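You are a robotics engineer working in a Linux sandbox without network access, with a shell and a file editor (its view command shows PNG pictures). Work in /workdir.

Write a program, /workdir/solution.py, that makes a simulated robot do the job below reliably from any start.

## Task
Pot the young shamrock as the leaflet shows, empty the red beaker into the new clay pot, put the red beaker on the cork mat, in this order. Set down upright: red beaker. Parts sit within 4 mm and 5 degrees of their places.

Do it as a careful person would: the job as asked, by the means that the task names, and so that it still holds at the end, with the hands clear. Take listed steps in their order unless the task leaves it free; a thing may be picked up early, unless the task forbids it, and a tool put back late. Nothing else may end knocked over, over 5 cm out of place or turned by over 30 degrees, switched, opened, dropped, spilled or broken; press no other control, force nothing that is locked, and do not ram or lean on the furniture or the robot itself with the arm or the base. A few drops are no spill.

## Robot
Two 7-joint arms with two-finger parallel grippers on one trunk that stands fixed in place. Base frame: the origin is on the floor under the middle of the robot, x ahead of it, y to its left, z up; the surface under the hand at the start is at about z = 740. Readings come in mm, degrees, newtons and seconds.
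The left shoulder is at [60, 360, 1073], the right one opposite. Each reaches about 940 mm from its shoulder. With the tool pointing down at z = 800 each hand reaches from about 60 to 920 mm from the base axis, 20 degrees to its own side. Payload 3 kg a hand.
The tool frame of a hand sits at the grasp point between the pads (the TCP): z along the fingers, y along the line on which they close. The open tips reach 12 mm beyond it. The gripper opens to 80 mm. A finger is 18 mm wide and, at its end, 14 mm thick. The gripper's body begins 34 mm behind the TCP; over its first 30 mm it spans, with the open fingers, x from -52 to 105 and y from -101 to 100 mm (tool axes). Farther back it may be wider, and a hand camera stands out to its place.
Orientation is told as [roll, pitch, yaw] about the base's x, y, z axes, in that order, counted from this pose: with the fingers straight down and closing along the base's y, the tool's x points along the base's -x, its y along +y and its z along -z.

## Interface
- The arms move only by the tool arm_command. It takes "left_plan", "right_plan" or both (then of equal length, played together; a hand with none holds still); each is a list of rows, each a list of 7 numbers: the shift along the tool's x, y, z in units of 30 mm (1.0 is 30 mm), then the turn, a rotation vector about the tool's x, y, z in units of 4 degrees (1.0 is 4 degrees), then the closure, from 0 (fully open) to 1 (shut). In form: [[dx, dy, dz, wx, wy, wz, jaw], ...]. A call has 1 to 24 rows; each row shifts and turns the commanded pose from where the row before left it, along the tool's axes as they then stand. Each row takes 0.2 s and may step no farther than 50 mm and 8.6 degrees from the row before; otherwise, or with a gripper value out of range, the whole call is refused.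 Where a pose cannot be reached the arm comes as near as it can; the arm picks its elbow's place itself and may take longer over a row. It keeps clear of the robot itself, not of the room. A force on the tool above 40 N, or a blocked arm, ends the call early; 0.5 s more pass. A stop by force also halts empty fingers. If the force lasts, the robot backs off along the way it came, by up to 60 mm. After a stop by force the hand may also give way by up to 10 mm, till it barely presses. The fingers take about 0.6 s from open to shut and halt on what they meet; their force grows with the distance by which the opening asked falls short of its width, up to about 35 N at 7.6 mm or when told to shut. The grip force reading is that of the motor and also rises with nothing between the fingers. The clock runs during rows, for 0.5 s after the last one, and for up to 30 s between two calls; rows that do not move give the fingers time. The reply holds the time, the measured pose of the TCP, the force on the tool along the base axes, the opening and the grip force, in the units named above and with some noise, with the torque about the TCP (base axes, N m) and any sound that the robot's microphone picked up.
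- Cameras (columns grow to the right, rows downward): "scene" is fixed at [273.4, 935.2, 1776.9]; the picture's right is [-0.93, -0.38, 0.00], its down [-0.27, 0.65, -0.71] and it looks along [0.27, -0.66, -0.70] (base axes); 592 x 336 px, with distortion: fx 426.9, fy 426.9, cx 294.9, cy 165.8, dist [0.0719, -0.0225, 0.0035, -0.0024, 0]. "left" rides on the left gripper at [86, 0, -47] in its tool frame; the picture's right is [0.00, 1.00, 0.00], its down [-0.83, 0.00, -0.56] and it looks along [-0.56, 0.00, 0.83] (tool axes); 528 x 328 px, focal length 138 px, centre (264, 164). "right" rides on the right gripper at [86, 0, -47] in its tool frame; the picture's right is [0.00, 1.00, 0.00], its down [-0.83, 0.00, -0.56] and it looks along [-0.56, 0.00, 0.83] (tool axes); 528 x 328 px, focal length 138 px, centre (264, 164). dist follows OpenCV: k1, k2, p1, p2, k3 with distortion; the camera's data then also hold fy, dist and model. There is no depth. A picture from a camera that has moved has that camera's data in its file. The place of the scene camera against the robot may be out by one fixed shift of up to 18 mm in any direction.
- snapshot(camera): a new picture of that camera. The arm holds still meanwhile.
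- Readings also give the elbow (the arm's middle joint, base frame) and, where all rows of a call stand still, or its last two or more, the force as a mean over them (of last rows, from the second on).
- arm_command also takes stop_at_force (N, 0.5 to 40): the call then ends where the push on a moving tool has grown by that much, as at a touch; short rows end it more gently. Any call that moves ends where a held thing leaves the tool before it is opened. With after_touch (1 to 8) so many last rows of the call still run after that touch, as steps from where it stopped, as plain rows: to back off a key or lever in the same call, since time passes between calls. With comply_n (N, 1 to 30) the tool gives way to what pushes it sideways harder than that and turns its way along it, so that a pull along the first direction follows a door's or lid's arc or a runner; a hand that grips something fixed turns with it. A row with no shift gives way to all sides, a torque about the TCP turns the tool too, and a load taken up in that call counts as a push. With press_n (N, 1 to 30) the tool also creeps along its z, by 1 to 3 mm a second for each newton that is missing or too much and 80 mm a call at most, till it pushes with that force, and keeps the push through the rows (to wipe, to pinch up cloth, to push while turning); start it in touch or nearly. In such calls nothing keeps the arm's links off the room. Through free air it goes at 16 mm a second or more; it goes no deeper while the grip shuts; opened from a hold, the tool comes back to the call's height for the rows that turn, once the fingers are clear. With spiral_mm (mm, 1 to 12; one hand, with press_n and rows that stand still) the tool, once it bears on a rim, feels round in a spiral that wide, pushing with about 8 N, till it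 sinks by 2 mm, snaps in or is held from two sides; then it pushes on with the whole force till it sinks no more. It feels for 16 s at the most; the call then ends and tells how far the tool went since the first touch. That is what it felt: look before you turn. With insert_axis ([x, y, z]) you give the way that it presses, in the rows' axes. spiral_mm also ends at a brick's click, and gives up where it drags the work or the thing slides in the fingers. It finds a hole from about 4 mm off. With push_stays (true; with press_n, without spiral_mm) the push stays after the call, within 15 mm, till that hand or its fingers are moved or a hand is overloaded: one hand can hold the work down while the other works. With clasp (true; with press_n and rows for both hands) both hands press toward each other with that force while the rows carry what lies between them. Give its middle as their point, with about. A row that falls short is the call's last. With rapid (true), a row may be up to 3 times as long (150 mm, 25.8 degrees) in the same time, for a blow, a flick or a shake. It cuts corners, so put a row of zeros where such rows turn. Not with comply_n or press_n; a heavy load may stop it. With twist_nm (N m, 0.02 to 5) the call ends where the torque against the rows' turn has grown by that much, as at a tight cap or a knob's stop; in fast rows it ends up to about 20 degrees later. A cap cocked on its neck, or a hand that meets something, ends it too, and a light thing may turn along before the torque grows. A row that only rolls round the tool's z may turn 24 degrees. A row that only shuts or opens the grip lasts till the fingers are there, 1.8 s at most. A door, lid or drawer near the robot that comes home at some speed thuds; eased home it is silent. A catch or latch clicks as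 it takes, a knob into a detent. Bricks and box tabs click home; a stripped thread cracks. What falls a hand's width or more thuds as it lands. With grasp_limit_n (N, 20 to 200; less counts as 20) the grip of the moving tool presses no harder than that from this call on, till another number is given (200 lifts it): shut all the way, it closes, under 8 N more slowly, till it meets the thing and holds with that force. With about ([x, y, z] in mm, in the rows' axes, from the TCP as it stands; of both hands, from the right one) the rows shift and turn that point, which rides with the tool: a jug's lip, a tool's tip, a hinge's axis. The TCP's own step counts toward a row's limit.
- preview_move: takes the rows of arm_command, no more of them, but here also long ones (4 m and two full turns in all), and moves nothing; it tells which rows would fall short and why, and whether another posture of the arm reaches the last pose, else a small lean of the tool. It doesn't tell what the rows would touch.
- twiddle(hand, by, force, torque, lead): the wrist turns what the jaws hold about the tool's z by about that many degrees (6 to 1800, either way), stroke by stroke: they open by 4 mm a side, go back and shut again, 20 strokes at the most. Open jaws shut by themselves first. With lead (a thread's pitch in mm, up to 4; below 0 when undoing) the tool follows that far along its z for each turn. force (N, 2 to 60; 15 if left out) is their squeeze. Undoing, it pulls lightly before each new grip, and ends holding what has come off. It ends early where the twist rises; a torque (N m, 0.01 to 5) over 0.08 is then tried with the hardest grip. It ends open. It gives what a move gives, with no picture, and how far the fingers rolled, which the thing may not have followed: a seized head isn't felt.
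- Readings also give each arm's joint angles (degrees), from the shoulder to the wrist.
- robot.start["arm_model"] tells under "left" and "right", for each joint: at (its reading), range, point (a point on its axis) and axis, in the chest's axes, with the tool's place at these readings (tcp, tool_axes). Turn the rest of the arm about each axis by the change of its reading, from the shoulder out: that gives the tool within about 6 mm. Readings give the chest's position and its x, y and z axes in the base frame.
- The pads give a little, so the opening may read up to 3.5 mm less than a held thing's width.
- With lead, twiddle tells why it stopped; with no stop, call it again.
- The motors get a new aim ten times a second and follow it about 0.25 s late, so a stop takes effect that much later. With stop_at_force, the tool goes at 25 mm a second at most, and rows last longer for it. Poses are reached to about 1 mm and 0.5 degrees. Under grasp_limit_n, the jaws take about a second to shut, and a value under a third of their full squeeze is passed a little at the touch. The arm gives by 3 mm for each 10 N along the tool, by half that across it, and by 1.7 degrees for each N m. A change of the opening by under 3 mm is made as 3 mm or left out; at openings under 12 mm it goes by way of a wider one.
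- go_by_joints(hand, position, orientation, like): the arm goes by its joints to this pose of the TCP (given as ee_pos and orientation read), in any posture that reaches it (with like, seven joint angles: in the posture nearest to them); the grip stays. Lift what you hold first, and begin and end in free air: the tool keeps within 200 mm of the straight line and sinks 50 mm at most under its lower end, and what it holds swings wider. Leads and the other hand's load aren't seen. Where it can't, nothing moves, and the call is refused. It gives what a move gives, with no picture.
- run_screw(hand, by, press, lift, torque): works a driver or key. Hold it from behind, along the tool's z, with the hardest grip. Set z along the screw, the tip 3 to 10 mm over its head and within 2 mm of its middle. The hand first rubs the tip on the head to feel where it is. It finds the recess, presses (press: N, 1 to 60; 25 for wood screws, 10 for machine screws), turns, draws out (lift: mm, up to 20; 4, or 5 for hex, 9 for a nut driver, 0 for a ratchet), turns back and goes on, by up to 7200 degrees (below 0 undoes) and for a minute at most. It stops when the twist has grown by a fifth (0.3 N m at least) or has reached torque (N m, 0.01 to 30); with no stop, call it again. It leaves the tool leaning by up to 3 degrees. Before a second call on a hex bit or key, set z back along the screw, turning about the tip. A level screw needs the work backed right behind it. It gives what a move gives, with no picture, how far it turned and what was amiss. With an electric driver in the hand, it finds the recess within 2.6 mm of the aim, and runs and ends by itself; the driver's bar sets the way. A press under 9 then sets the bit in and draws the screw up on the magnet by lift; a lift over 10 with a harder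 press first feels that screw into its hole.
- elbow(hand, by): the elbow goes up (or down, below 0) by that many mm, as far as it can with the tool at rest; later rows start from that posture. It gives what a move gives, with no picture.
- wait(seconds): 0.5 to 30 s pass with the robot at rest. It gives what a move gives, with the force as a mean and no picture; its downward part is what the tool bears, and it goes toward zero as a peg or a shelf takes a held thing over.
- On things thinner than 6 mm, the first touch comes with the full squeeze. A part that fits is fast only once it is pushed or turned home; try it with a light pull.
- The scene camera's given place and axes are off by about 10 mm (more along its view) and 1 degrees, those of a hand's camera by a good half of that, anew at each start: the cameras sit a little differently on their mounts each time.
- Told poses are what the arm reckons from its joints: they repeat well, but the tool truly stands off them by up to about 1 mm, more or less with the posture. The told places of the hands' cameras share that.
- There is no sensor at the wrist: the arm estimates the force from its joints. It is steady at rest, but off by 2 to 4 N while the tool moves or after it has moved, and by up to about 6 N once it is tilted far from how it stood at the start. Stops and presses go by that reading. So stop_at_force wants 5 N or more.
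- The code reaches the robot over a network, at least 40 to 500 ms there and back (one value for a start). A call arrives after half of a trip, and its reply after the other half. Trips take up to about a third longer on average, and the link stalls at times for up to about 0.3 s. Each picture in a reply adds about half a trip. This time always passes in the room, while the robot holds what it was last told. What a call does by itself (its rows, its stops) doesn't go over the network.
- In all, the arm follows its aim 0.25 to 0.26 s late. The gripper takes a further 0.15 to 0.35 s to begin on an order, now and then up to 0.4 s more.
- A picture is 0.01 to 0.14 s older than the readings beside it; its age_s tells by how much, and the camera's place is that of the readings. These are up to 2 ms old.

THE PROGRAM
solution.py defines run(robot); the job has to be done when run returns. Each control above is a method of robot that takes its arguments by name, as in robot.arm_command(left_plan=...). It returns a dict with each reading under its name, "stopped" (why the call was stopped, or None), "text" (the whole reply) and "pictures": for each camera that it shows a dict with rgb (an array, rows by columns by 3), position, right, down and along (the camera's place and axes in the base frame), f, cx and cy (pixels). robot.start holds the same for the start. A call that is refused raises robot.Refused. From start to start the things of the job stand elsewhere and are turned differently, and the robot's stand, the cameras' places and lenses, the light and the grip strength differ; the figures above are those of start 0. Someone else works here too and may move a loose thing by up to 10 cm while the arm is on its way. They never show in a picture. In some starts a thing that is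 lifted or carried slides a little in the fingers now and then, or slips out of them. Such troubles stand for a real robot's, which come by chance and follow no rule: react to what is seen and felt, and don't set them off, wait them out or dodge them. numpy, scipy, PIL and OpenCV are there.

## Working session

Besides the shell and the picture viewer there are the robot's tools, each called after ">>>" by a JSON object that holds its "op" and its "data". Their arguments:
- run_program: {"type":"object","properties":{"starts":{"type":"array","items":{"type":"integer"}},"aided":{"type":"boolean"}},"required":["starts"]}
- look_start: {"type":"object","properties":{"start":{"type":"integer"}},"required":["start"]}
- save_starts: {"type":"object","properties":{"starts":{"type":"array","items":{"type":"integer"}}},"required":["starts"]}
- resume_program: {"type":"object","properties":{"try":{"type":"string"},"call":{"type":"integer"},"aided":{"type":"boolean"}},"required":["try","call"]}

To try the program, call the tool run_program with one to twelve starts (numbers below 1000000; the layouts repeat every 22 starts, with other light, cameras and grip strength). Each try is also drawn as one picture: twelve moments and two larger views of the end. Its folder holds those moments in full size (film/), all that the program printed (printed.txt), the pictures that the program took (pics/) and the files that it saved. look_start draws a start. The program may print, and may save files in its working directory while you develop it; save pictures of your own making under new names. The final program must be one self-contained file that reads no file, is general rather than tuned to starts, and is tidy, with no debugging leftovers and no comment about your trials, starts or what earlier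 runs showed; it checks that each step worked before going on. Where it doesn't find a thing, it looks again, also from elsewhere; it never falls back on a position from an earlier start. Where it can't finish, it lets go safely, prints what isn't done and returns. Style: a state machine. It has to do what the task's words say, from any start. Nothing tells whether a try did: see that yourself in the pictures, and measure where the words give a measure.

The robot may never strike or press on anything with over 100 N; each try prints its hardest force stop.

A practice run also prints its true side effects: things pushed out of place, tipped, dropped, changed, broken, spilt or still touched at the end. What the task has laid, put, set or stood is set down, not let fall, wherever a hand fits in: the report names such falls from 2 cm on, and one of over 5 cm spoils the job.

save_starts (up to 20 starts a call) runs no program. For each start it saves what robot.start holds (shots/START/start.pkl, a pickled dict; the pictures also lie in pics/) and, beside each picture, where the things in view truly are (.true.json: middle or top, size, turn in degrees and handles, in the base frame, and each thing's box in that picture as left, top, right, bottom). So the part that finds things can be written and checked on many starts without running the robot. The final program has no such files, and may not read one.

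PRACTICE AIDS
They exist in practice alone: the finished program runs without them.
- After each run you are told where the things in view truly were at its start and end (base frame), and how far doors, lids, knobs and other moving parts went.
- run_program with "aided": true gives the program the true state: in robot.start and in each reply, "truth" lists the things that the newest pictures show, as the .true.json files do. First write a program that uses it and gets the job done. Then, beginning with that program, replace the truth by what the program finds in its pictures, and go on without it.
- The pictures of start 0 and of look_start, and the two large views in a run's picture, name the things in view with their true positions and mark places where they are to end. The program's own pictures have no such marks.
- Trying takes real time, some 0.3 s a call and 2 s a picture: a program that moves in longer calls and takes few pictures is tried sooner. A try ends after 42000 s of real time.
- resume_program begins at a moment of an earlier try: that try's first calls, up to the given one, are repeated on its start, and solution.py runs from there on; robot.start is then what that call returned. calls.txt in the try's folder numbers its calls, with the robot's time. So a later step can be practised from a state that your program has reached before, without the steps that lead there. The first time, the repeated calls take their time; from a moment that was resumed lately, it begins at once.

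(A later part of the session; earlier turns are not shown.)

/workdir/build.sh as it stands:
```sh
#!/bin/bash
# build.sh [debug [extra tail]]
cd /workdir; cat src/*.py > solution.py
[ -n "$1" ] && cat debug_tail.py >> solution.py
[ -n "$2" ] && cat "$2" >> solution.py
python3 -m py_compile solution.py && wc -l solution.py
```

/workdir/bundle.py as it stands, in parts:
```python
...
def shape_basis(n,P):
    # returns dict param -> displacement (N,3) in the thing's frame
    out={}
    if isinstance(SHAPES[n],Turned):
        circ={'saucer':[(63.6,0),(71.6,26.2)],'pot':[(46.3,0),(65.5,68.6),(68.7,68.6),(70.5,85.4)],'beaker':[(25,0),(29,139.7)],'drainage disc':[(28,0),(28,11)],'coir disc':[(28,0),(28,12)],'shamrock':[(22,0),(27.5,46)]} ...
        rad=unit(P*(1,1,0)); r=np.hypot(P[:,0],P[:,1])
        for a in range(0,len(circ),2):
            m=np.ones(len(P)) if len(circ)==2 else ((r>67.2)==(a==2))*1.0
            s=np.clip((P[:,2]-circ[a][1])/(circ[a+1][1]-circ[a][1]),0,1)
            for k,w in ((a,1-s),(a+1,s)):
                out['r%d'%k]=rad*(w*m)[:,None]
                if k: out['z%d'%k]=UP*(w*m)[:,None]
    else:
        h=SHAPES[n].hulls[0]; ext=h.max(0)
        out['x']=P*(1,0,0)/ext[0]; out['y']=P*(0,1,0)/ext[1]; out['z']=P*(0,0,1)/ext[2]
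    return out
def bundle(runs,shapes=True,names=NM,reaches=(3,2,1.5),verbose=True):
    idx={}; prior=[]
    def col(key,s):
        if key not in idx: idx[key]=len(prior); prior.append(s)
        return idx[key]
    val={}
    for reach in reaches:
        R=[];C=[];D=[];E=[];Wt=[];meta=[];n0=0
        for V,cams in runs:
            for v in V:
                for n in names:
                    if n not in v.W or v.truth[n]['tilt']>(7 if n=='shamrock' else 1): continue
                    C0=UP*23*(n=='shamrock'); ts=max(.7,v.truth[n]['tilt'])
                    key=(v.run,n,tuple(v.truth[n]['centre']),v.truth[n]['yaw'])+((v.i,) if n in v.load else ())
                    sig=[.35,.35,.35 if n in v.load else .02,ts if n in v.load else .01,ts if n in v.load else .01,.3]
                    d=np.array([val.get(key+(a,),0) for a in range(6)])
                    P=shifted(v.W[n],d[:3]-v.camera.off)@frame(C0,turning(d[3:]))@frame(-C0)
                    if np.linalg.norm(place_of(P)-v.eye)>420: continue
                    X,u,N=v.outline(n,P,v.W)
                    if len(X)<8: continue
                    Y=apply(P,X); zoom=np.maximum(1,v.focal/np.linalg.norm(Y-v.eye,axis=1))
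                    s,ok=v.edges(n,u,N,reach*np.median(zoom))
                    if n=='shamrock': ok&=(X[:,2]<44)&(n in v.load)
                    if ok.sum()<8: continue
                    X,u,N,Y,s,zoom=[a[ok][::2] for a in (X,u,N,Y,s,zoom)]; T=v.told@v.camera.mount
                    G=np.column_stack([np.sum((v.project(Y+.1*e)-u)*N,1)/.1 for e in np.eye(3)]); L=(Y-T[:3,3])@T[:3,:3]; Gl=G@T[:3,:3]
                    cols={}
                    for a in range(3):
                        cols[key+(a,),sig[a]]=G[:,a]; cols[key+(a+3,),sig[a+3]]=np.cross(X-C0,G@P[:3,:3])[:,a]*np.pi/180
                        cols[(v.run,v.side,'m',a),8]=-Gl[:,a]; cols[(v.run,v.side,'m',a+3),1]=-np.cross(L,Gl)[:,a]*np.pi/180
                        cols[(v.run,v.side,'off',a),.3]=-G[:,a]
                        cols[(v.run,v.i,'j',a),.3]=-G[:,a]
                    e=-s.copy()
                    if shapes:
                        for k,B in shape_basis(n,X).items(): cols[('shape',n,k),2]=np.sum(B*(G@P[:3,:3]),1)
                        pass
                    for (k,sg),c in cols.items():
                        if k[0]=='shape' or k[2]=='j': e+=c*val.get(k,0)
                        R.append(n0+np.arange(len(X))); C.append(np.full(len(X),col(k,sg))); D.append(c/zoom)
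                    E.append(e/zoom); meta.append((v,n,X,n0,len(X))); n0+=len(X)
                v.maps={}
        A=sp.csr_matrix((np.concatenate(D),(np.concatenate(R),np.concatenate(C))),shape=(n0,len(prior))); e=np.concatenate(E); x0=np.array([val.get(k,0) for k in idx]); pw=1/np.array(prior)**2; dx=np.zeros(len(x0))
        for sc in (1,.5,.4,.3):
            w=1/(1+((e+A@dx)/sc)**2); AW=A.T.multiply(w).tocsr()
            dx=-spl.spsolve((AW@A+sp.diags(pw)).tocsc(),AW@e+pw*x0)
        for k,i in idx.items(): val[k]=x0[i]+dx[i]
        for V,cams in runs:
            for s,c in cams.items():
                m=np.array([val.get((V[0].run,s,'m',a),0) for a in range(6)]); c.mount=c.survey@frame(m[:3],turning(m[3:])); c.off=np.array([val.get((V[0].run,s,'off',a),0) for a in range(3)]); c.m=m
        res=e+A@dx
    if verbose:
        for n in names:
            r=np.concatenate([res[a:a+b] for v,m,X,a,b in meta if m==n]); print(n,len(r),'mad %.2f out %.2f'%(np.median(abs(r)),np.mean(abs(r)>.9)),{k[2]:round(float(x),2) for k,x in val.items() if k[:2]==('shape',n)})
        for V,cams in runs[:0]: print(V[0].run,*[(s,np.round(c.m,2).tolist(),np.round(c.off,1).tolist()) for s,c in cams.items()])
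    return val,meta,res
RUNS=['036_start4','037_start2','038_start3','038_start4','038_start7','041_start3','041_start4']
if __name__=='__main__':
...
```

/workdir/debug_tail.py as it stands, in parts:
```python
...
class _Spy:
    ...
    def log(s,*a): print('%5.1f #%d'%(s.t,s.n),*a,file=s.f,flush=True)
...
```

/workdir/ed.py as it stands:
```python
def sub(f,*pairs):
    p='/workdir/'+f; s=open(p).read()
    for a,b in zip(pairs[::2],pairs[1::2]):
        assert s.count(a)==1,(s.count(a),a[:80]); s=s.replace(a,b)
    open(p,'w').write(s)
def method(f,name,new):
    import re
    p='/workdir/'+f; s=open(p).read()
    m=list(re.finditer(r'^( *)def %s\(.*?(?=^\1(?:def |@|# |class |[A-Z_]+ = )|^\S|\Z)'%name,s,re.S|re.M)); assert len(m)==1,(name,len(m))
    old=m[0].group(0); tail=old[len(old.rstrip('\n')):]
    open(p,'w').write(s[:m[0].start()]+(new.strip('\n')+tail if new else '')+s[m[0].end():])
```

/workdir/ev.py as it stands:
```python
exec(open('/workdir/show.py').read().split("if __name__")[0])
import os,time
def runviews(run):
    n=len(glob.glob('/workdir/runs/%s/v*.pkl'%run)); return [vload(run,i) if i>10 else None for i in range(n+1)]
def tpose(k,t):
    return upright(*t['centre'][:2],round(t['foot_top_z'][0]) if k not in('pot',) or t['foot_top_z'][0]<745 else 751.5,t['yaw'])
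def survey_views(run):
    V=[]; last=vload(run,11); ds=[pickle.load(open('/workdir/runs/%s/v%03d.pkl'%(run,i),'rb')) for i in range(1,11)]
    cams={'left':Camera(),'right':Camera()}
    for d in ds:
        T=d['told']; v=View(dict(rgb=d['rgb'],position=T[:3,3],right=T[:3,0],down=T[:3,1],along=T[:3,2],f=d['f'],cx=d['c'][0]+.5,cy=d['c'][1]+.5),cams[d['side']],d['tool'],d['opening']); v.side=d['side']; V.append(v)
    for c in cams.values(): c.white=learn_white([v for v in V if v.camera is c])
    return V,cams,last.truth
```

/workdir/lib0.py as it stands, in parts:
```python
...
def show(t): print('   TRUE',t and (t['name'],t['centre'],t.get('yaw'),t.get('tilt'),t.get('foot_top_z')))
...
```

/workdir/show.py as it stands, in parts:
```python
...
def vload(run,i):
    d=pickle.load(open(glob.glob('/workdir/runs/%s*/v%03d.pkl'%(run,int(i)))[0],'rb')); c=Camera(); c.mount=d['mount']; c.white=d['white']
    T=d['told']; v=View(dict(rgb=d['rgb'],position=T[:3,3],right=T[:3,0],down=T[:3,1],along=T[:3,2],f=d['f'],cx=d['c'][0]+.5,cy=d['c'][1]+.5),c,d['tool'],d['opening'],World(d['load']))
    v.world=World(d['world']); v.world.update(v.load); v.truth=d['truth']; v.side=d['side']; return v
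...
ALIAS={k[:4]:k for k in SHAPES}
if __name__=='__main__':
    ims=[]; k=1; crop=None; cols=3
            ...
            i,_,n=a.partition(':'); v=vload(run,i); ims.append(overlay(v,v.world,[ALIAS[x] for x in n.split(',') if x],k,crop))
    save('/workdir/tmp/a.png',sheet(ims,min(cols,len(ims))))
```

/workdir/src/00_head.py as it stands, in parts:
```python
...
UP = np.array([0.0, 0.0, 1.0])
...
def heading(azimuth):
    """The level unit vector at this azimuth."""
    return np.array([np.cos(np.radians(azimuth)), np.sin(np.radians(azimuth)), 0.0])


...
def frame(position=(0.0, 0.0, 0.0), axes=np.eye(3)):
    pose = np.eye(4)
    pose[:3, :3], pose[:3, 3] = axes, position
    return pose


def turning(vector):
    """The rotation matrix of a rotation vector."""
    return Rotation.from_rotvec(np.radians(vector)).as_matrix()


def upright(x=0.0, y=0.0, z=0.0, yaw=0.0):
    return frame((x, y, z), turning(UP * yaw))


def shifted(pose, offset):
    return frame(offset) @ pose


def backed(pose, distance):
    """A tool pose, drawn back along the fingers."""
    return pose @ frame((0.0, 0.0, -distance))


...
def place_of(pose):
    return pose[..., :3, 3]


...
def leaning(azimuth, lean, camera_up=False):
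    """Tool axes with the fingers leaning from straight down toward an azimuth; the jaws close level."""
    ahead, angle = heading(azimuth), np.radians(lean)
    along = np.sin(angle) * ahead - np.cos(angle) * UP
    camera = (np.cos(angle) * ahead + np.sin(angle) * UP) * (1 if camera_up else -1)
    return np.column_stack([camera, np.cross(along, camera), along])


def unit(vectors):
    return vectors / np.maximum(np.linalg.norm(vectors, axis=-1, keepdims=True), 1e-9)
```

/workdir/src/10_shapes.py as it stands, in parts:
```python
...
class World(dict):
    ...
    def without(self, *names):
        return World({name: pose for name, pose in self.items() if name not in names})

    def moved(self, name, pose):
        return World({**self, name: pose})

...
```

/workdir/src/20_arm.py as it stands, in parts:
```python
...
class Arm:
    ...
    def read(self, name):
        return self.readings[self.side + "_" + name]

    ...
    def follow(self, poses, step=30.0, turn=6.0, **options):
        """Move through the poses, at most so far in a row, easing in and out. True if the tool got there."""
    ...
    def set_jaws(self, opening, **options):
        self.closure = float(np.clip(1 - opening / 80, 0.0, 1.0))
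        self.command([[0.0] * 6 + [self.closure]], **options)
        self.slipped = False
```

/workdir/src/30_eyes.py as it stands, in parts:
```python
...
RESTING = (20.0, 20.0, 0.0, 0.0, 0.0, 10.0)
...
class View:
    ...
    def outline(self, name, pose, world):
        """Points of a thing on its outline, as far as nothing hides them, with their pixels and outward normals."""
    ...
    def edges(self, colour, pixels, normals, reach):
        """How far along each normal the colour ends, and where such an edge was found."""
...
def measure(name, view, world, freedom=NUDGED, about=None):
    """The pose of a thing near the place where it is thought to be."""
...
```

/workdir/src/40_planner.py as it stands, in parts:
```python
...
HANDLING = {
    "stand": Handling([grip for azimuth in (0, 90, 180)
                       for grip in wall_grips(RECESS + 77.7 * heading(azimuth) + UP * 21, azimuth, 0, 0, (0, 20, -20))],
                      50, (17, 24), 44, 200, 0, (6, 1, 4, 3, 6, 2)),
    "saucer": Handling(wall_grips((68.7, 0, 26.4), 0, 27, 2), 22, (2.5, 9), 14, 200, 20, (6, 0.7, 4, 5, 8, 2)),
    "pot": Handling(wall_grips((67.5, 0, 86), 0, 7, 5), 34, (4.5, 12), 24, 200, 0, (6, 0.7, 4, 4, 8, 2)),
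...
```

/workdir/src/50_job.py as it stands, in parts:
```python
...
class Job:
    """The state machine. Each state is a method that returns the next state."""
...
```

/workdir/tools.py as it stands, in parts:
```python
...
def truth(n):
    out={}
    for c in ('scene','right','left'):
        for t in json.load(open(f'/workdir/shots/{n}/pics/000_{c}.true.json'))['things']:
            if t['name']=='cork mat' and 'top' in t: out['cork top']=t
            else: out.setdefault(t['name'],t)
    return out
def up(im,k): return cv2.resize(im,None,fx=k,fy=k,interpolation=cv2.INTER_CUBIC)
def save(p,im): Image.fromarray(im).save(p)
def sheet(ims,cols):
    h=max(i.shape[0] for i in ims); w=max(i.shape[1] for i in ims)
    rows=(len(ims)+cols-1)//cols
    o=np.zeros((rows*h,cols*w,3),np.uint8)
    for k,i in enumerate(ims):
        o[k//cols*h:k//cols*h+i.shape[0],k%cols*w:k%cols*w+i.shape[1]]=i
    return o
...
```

```bash
cd /workdir && python3 - <<'EOF'
from ed import *
sub('bundle.py',"                    e=-s.copy()\n","                    e=-s.copy(); cols[(v.run,v.side,'b'),1]=np.ones(len(X))\n","if k[0]=='shape' or k[2]=='j':","if k[0]=='shape' or k[2] in('j','b'):",
"for V,cams in runs[:0]: print(V[0].run,*[(s,np.round(c.m,2).tolist(),np.round(c.off,1).tolist()) for s,c in cams.items()])","""for V,cams in runs:
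            for s,c in cams.items(): print(V[0].run,s[0],np.round(c.m,2),'off',np.round(c.off,1),'bias %.2f'%val[V[0].run,s,'b'],'white',c.white.round())""",
"RUNS=['036_start4','037_start2','038_start3','038_start4','038_start7','041_start3','041_start4']","RUNS=['041_start3','041_start4']+['044_start%d'%k for k in (0,1,2,5,6,7)]",
"if n=='shamrock': ok&=(X[:,2]<44)&(n in v.load)","if n=='shamrock': continue",
"{'saucer':[(63.6,0),(71.6,26.2)],'pot':[(46.3,0),(65.5,68.6),(68.7,68.6),(70.5,85.4)]","{'saucer':[(63.6,0),(71.6,26.2)],'pot':[(47,0),(66,68.6),(69,68.6),(70.7,85.4)]")
EOF
python3 bundle.py
```

```text
stand 24886 mad 0.12 out 0.00 {'x': 0.03, 'y': 0.07, 'z': 0.19}
mat 11170 mad 0.14 out 0.01 {'x': -0.24, 'y': -0.12, 'z': -0.19}
saucer 12547 mad 0.17 out 0.03 {'r0': -0.01, 'r1': 0.03, 'z1': 0.18}
pot 24192 mad 0.20 out 0.06 {'r0': 0.18, 'r1': 0.27, 'z1': -0.08, 'r2': -0.01, 'z2': 0.11, 'r3': 0.14, 'z3': -0.07}
beaker 24034 mad 0.16 out 0.03 {'r0': 0.33, 'r1': 0.13, 'z1': 0.12}
drainage disc 4976 mad 0.24 out 0.06 {'r0': 0.13, 'r1': 0.06, 'z1': 0.0}
coir disc 5456 mad 0.16 out 0.03 {'r0': -0.02, 'r1': 0.12, 'z1': -0.02}
label 7506 mad 0.21 out 0.03 {'x': -0.09, 'y': -0.04, 'z': -0.28}Traceback (most recent call last):
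  File "/workdir/bundle.py", line 102, in <module>
    t=time.time(); runs=[loadrun(r) for r in RUNS]; val,meta,res=bundle(runs); print(time.time()-t)
                                                                 ~~~~~~^^^^^^
  File "/workdir/bundle.py", line 96, in bundle
    r=np.concatenate([res[a:a+b] for v,m,X,a,b in meta if m==n]); print(n,len(r),'mad %.2f out %.2f'%(np.median(abs(r)),np.mean(abs(r)>.9)),{k[2]:round(float(x),2) for k,x in val.items() if k[:2]==('shape',n)})
ValueError: need at least one array to concatenate
```

```bash
cd /workdir && sed -i "s/^NM=\[\(.*\),'shamrock'\]/NM=[\1]/" bundle.py && python3 bundle.py | tail -17
```

```text
041_start3 r [-0.09  0.05  0.62  0.1   0.06  0.04] off [0.3 0.  0.3] bias -0.06 white [154. 144. 135.]
041_start3 l [-0.01  0.26  0.12  0.01 -0.01  0.03] off [ 0.   0.2 -0.3] bias -0.07 white [139. 130. 122.]
041_start4 r [0.22 0.25 0.58 0.02 0.   0.12] off [ 0.4  0.  -0.1] bias -0.18 white [145. 142. 135.]
041_start4 l [ 0.48  0.14 -0.32 -0.03 -0.08  0.09] off [ 0.4  0.4 -0.4] bias 0.04 white [155. 146. 138.]
044_start0 r [-0.44 -0.35  0.05 -0.07  0.06  0.05] off [-0.1 -0.1 -0.3] bias -0.03 white [175. 169. 160.]
044_start0 l [ 0.11  0.92  0.8   0.16 -0.05  0.  ] off [-0.5 -0.7 -0.3] bias -0.13 white [147. 145. 138.]
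044_start1 r [ 0.52  0.07  0.37  0.01 -0.03  0.03] off [-0.1  0.  -0.3] bias -0.04 white [172. 170. 164.]
044_start1 l [ 0.29  0.21  0.93  0.06 -0.04 -0.03] off [ 0.2 -0.5  0.3] bias -0.10 white [141. 140. 138.]
044_start2 l [-0.07 -0.66  0.78 -0.03  0.01 -0.07] off [ 0.   0.5 -0.1] bias -0.12 white [176. 178. 175.]
044_start2 r [-0.26  0.27  0.13  0.06  0.03 -0.01] off [-0.2  0.2 -0.1] bias -0.02 white [177. 176. 168.]
044_start5 l [ 0.26  0.99  1.09  0.19 -0.02 -0.13] off [-0.4 -0.5  0.1] bias -0.06 white [160. 159. 145.]
044_start5 r [-0.05 -0.12  0.38 -0.03 -0.08 -0.1 ] off [ 0.4  0.8 -0.1] bias -0.07 white [142. 132. 118.]
044_start6 r [ 0.92  1.07 -0.47  0.08 -0.16  0.04] off [-0.   0.4 -1.3] bias -0.04 white [187. 181. 176.]
044_start6 l [ 0.58  0.24 -0.16  0.02 -0.06  0.08] off [ 0.4 -0.1 -0.4] bias -0.08 white [173. 173. 167.]
044_start7 r [ 0.36 -0.36  0.17 -0.06 -0.02  0.04] off [ 0.2 -0.  -0.3] bias -0.04 white [159. 151. 135.]
044_start7 l [ 0.1   0.07  0.38  0.05 -0.05  0.04] off [ 0.3 -0.2 -0.1] bias -0.12 white [152. 152. 142.]
121.6785020828247
```

```bash
cd /workdir && cat > /tmp/m1.py <<'EOF'
exec(open('/workdir/show.py').read().split("if __name__")[0])
ims=[]
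for a in sys.argv[1:]:
    run,i,n=a.split(':'); n=ALIAS[n]; v=vload(run,i); W=v.world; r=measure(n,v,W.without(*v.load),RESTING); W=W.moved(n,r.pose)
    X,u,N=v.outline(n,r.pose,W); s,ok=v.edges(n,u,N,3); lo=u.min(0)-10; hi=u.max(0)+10; k=max(2,int(520/(hi-lo).max()))
    im=up(np.clip((v.rgb/255)**.75*255,0,255).astype(np.uint8),k).copy()
    for p,nn,o,t in zip(u,N,ok,s):
        f=lambda q:tuple(np.rint((q+.5)*k-.5).astype(int).tolist())
        cv2.circle(im,f(p),0,(0,0,255),-1)
        if o: cv2.circle(im,f(p+t*nn),1,(0,255,0) if abs(t)<.9 else (255,0,255),-1)
    lo=np.maximum(lo,0); im=im[int(lo[1]*k):,int(lo[0]*k):][:520,:520]; ims.append(np.pad(im,((0,520-len(im)),(0,520-im.shape[1]),(0,0)))[::-1,::-1]); print(a,r.support,np.round(place_of(r.pose)[:2]-v.truth[n]['centre'][:2],1),np.percentile(s[ok],[10,50,90]).round(1))
save('/workdir/tmp/a.png',sheet(ims,min(3,len(ims))))
EOF
python3 /tmp/m1.py 044_start2:26:pot 044_start2:30:pot 044_start2:17:sauc 044_start0:25:pot 044_start1:61:beak 044_start6:74:beak
```

```text
044_start2:26:pot 0.4959677419354839 [ 2. -0.] [-1.3  0.2  2.4]
044_start2:30:pot 0.5952380952380952 [ 0.4 -1.1] [-1.7 -0.4  1.1]
044_start2:17:sauc 0.5868544600938967 [ 1.8 -1.4] [-0.   0.7  1.5]
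044_start0:25:pot 0.8117154811715481 [2.2 0.7] [-1.6  0.1  0.7]
044_start1:61:beak 0.4015151515151515 [-0.9  0.2] [-0.4  0.7  2.6]
044_start6:74:beak 0.43037974683544306 [0.3 1.3] [-1.8 -0.   0.4]
```

View /workdir/tmp/a.png

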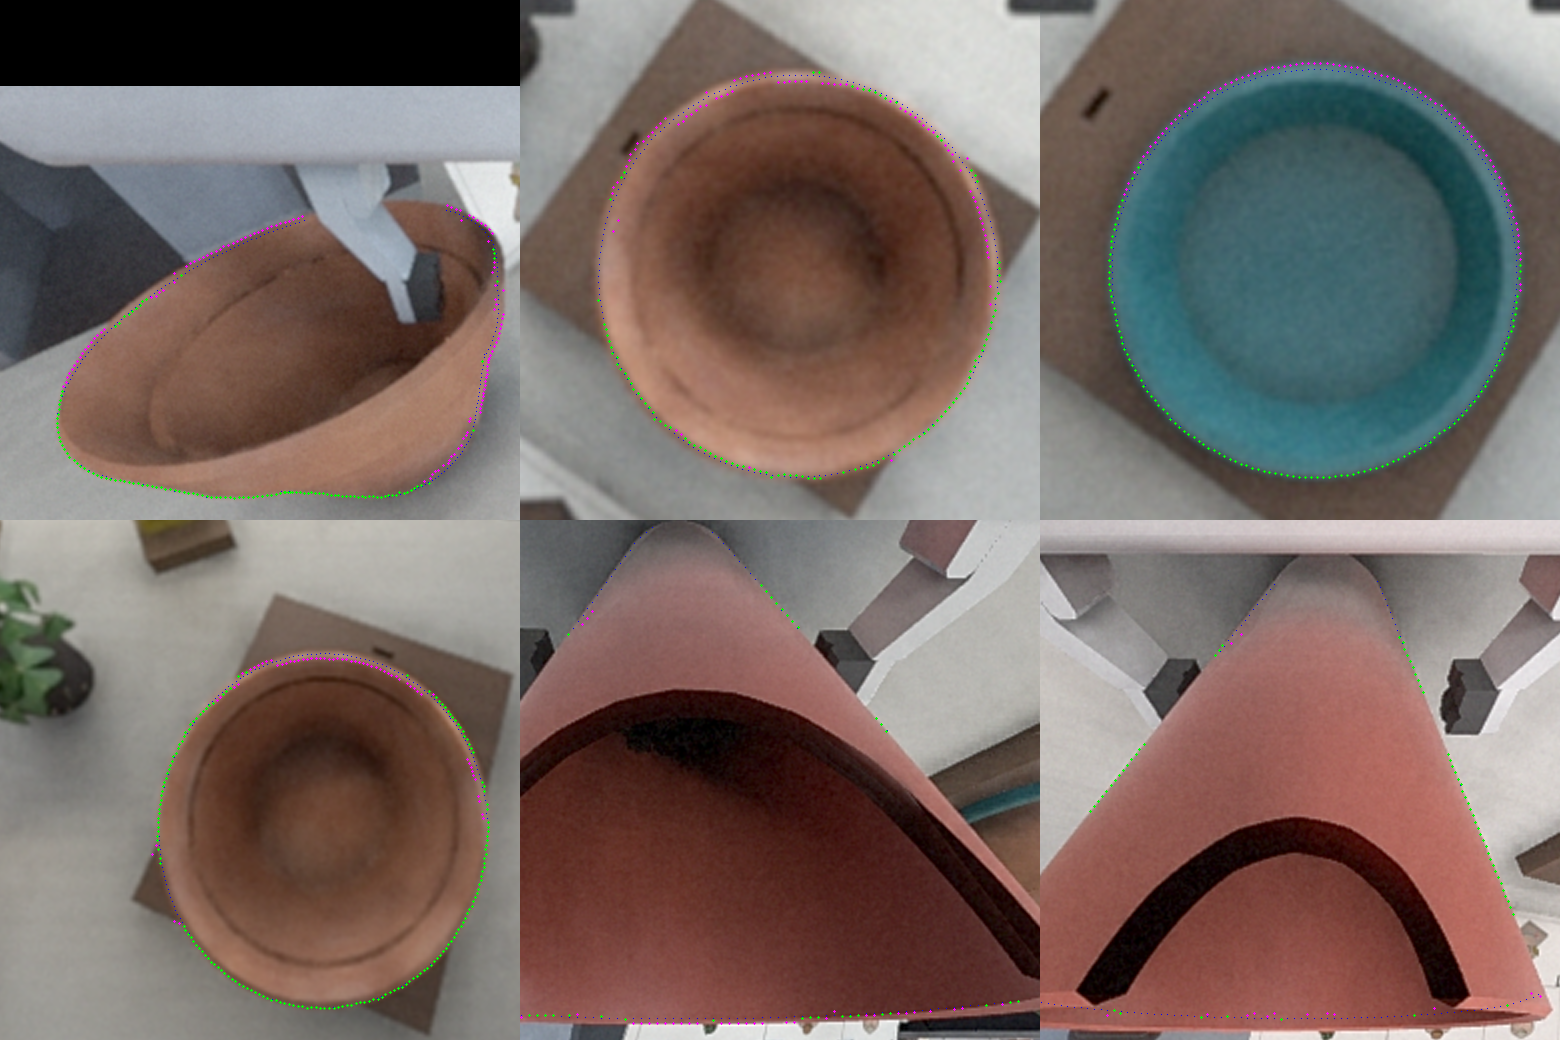

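```bash
cd /workdir && cat > /tmp/x_rel.py <<'EOF'

def run(robot):
    S=_Spy(robot); job=Job(S); arm=job.arms[0]; rng=np.random.default_rng(1)
    def cen(k): return np.array(S.T[k]['centre'],float)
    def foot(k): return upright(*cen(k)[:2],740)
    first=True
    k='saucer'; home=cen(k)
    for mode in ['two14','one14','one18','one10','tilt','tiltone','away']*5:
        G=HANDLING[k].grips[0].tool; P=foot(k)@upright(yaw=95+rng.uniform(-15,15)); tool=P@G; arm.closure=1-22/80
        if first: arm.follow([shifted(tool,UP*120)]); S.snapshot(camera='left'); first=False
        if not arm.follow([backed(tool,30),tool],step=12): S.log('unreach'); continue
        arm.set_jaws(0,grasp_limit_n=200); o=arm.opening; c=cen(k); d=np.clip(home-c,-8,8)*(1,1,0)+rng.uniform(-.5,.5,3)*(1,1,0)
        arm.follow([shifted(arm.pose,UP*24+d)],step=8); t=S.T[k]['tilt']; out=unit(place_of(tool-P)*(1,1,0)); side=np.cross(UP,out)
        c=cen(k); tt=(6 if mode[:4]=='tilt' else 0)-t
        R=frame(c)@frame(axes=turning(-side*tt))@frame(-c); goalz=753.2+(7.2 if mode[:4]=='tilt' else 13)
        arm.follow([shifted(R@arm.pose,UP*(goalz-c[2]))],step=6); a=cen(k); t=S.T[k]['tilt']
        if mode in('two14','tilt'): arm.set_jaws(arm.opening+2.6); arm.set_jaws(14)
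        elif mode=='away': arm.set_jaws(arm.opening+2.6); arm.follow([shifted(arm.pose,out*3)]); arm.set_jaws(14)
        else: arm.set_jaws({'one18':18,'one10':10}.get(mode,14))
        arm.follow([backed(arm.pose,30)],step=10); b=cen(k)
        S.log('DROP sauc',mode,'%.1f'%o,t,a[2],*np.round([(b-a)@out,(b-a)@side],1))
    arm.follow([shifted(arm.pose,UP*150)])
    k='coir disc'; home=cen(k); first=True
    for l,ov,h in [(l,ov,h) for l in (14,22,30) for ov in (0,1,2) for h in (36,)]*9:
        c=cen(k); az=rng.uniform(-15,15)
        depth,fore={0:(4,0),1:(1,0),2:(7,0)}[ov]
        tool=backed(frame((c[0],c[1],740+13-depth)+heading(az)*fore,leaning(az,l)),10)
        if tool[2,3]-12*np.cos(np.radians(l))-9*np.sin(np.radians(l))<740.5: tool[2,3]=740.5+12*np.cos(np.radians(l))+9*np.sin(np.radians(l))
        arm.closure=1-78/80
        if first: arm.follow([shifted(tool,UP*120)]); S.snapshot(camera='left'); first=False
        if not arm.follow([shifted(tool,UP*25),tool],step=12): S.log('unreach'); continue
        arm.set_jaws(0,grasp_limit_n=20); o=arm.opening
        arm.follow([shifted(arm.pose,UP*h+np.clip(home-c,-8,8)*(1,1,0)+rng.uniform(-.5,.5,3))],step=12); a=cen(k); P=arm.pose; tilt=S.T[k]['tilt']
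        arm.set_jaws(o+2.6); arm.set_jaws(62); b=cen(k)
        S.log('DROP coir',l,ov,'%.1f'%o,tilt,*np.round([(b-a)@heading(az),(b-a)@heading(az+90)],1))
EOF
./build.sh debug /tmp/x_rel.py; cat > /tmp/sum.py <<'EOF'
import sys,numpy as np,collections
G=collections.defaultdict(list)
for l in open(sys.argv[1]):
    w=l.split()
    if 'DROP' in w: i=w.index('DROP'); w=w[i+1:]; n=int(sys.argv[2]) if len(sys.argv)>2 else (2 if w[0]=='sauc' else 3); G[' '.join(w[:n])].append([float(x) for x in w[n:]])
    elif 'STOP' in w or 'unreach' in w: print(l[:100].strip())
for k,a in G.items():
    a=np.array(a); print(k,len(a),'mean',a.mean(0).round(1),'sd',a[:,-2:].std(0).round(1),'r',np.sort(np.hypot(*a[:,-2:].T)).round(0)[-4:])
EOF
```

```text
1628 solution.py
```

>>> {"op": "run_program", "data": {"starts": [0], "aided": true}}

```text
start 0: the program ran to its end; ended at 1000 s after 642 calls; force stops 0; side effects: none; picture: runs/045_start0/film.png
truly, at the start (base frame, mm): wooden pot stand middle [799.0, -62.0, 750.0], turned -110.0 degrees; yellow name label middle [611.0, -185.0, 769.0], turned -66.0 degrees; glazed saucer middle [638.0, 170.0, 753.0], turned -9.0 degrees; new clay pot middle [815.0, 155.0, 783.0], turned -90.0 degrees; drainage disc middle [842.0, 308.0, 746.0], turned -101.0 degrees; coir disc middle [613.0, 445.0, 747.0], turned 102.0 degrees; young shamrock middle [736.0, -259.0, 763.0], turned -36.0 degrees; red beaker middle [878.0, -312.0, 810.0], turned -62.0 degrees; cork mat top [658.0, -388.0, 745.0], turned 8.0 degrees; fourth young leaf tuft middle [711.0, -267.0, 836.0], turned to 0.0 degrees (shut -45.0, open 60.0); third young leaf tuft middle [720.0, -239.0, 838.0], turned to 0.0 degrees (shut -45.0, open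 60.0); fifth young leaf tuft middle [735.0, -287.0, 834.0], turned to 0.0 degrees (shut -45.0, open 60.0); second young leaf tuft middle [752.0, -237.0, 834.0], turned to 0.0 degrees (shut -45.0, open 60.0); first young leaf tuft middle [764.0, -270.0, 830.0], turned to 0.0 degrees (shut -45.0, open 60.0); little label block middle [611.0, -185.0, 750.0], turned -66.0 degrees; cork mat middle [658.0, -388.0, 743.0], turned 8.0 degrees
truly, at the end (base frame, mm): wooden pot stand middle [799.0, -62.0, 750.0], turned -110.0 degrees; yellow name label middle [611.0, -185.0, 769.0], turned -66.0 degrees; glazed saucer middle [640.0, 166.0, 754.0], turned -13.0 degrees; new clay pot middle [815.0, 155.0, 783.0], turned -90.0 degrees; drainage disc middle [842.0, 308.0, 746.0], turned -101.0 degrees; coir disc middle [613.0, 445.0, 747.0], turned 105.0 degrees; young shamrock middle [736.0, -259.0, 763.0], turned -36.0 degrees; red beaker middle [878.0, -312.0, 810.0], turned -62.0 degrees; cork mat top [658.0, -388.0, 745.0], turned 8.0 degrees; fourth young leaf tuft middle [711.0, -267.0, 836.0], turned to 0.0 degrees (shut -45.0, open 60.0); third young leaf tuft middle [720.0, -239.0, 838.0], turned to 0.0 degrees (shut -45.0, open 60.0); fifth young leaf tuft middle [735.0, -287.0, 834.0], turned to 0.0 degrees (shut -45.0, open 60.0); second young leaf tuft middle [752.0, -237.0, 834.0], turned to 0.0 degrees (shut -45.0, open 60.0); first young leaf tuft middle [764.0, -270.0, 830.0], turned to 0.0 degrees (shut -45.0, open 60.0); little label block middle [611.0, -185.0, 750.0], turned -66.0 degrees; cork mat middle [658.0, -388.0, 743.0], turned 8.0 degrees
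truly, parts that move: fourth young leaf tuft turns from -45 (shut) to 60 (open) degrees: 0 at the start, 0 to 0 on the way, 0 at the end; third young leaf tuft turns from -45 (shut) to 60 (open) degrees: 0 at the start, 0 to 0 on the way, 0 at the end; fifth young leaf tuft turns from -45 (shut) to 60 (open) degrees: 0 at the start, 0 to 0 on the way, 0 at the end; second young leaf tuft turns from -45 (shut) to 60 (open) degrees: 0 at the start, 0 to 0 on the way, 0 at the end; first young leaf tuft turns from -45 (shut) to 60 (open) degrees: 0 at the start, 0 to 0 on the way, 0 at the end
```

```bash
cd /workdir && python3 /tmp/sum.py runs/045_start0/log.txt
```

```text
457.3 #305    STOP arm_command stopped in row 5 (left hand): the held thing left the tool; the comma
544.2 #360    STOP arm_command stopped in row 5 (left hand): the held thing left the tool; the comma
sauc two14 5 mean [ 5.500e+00  6.000e-01  7.668e+02 -5.500e+00  1.000e-01] sd [0.4 0.5] r [5. 5. 6. 6.]
sauc one14 5 mean [ 6.400e+00  4.000e-01  7.658e+02 -2.800e+00  1.000e-01] sd [0.8 0.5] r [2. 3. 3. 4.]
sauc one18 5 mean [ 6.100e+00  0.000e+00  7.666e+02 -9.000e-01  5.000e-01] sd [0.5 0.7] r [1. 1. 1. 2.]
sauc one10 5 mean [ 5.80e+00  6.00e-01  7.66e+02 -4.20e+00  1.00e-01] sd [0.4 0.4] r [4. 4. 4. 5.]
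sauc tilt 5 mean [ 6.000e+00  5.800e+00  7.604e+02 -5.500e+00 -1.000e-01] sd [0.6 0.6] r [5. 5. 6. 6.]
sauc tiltone 5 mean [ 5.900e+00  5.800e+00  7.604e+02 -2.900e+00 -3.000e-01] sd [1.  0.1] r [2. 2. 4. 4.]
sauc away 5 mean [ 6.100e+00  1.400e+00  7.648e+02 -3.800e+00 -2.000e-01] sd [2.  0.1] r [4. 4. 5. 5.]
coir 14 0 9 mean [53.5  0.  -0.2 -0.3] sd [0.8 0.8] r [1. 1. 2. 2.]
coir 14 1 9 mean [52.9  0.  -0.2  0.6] sd [0.9 1.6] r [1. 1. 3. 5.]
coir 14 2 9 mean [53.9  0.  -0.9  0.3] sd [3.3 4.6] r [ 2.  5. 11. 12.]
coir 22 0 9 mean [53.6  0.   0.1  0.9] sd [0.3 2.9] r [0. 1. 1. 9.]
coir 22 1 9 mean [53.   0.  -0.   1.6] sd [1.4 3.1] r [ 1.  1.  4. 10.]
coir 22 2 9 mean [54.   0.  -0.  -0.3] sd [0.1 1.1] r [1. 1. 2. 2.]
coir 30 0 9 mean [53.5  0.  -0.3 -0.8] sd [0.8 1.5] r [2. 2. 3. 3.]
coir 30 1 9 mean [52.9  0.  -0.5  0.3] sd [1.7 0.8] r [1. 1. 2. 5.]
coir 30 2 9 mean [53.8  0.   0.1 -0.2] sd [0.3 1. ] r [1. 1. 1. 2.]
```

```bash
cd /workdir; ls; cat build.sh; wc -l src/*
```

```text
__pycache__
build.sh
bundle.py
carve.py
carve2.py
debug_tail.py
ed.py
ev.py
kin.py
lg.sh
lib0.py
measure.py
mkresume.py
pics
runs
search.py
shots
show.py
showlog.py
showlog2.py
solution.py
src
start0
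tmp
tools.py
#!/bin/bash
# build.sh [debug [extra tail]]
cd /workdir; cat src/*.py > solution.py
[ -n "$1" ] && cat debug_tail.py >> solution.py
[ -n "$2" ] && cat "$2" >> solution.py
python3 -m py_compile solution.py && wc -l solution.py
  108 src/00_head.py
  134 src/10_shapes.py
  170 src/20_arm.py
  347 src/30_eyes.py
  309 src/40_planner.py
  433 src/50_job.py
 1501 total
```

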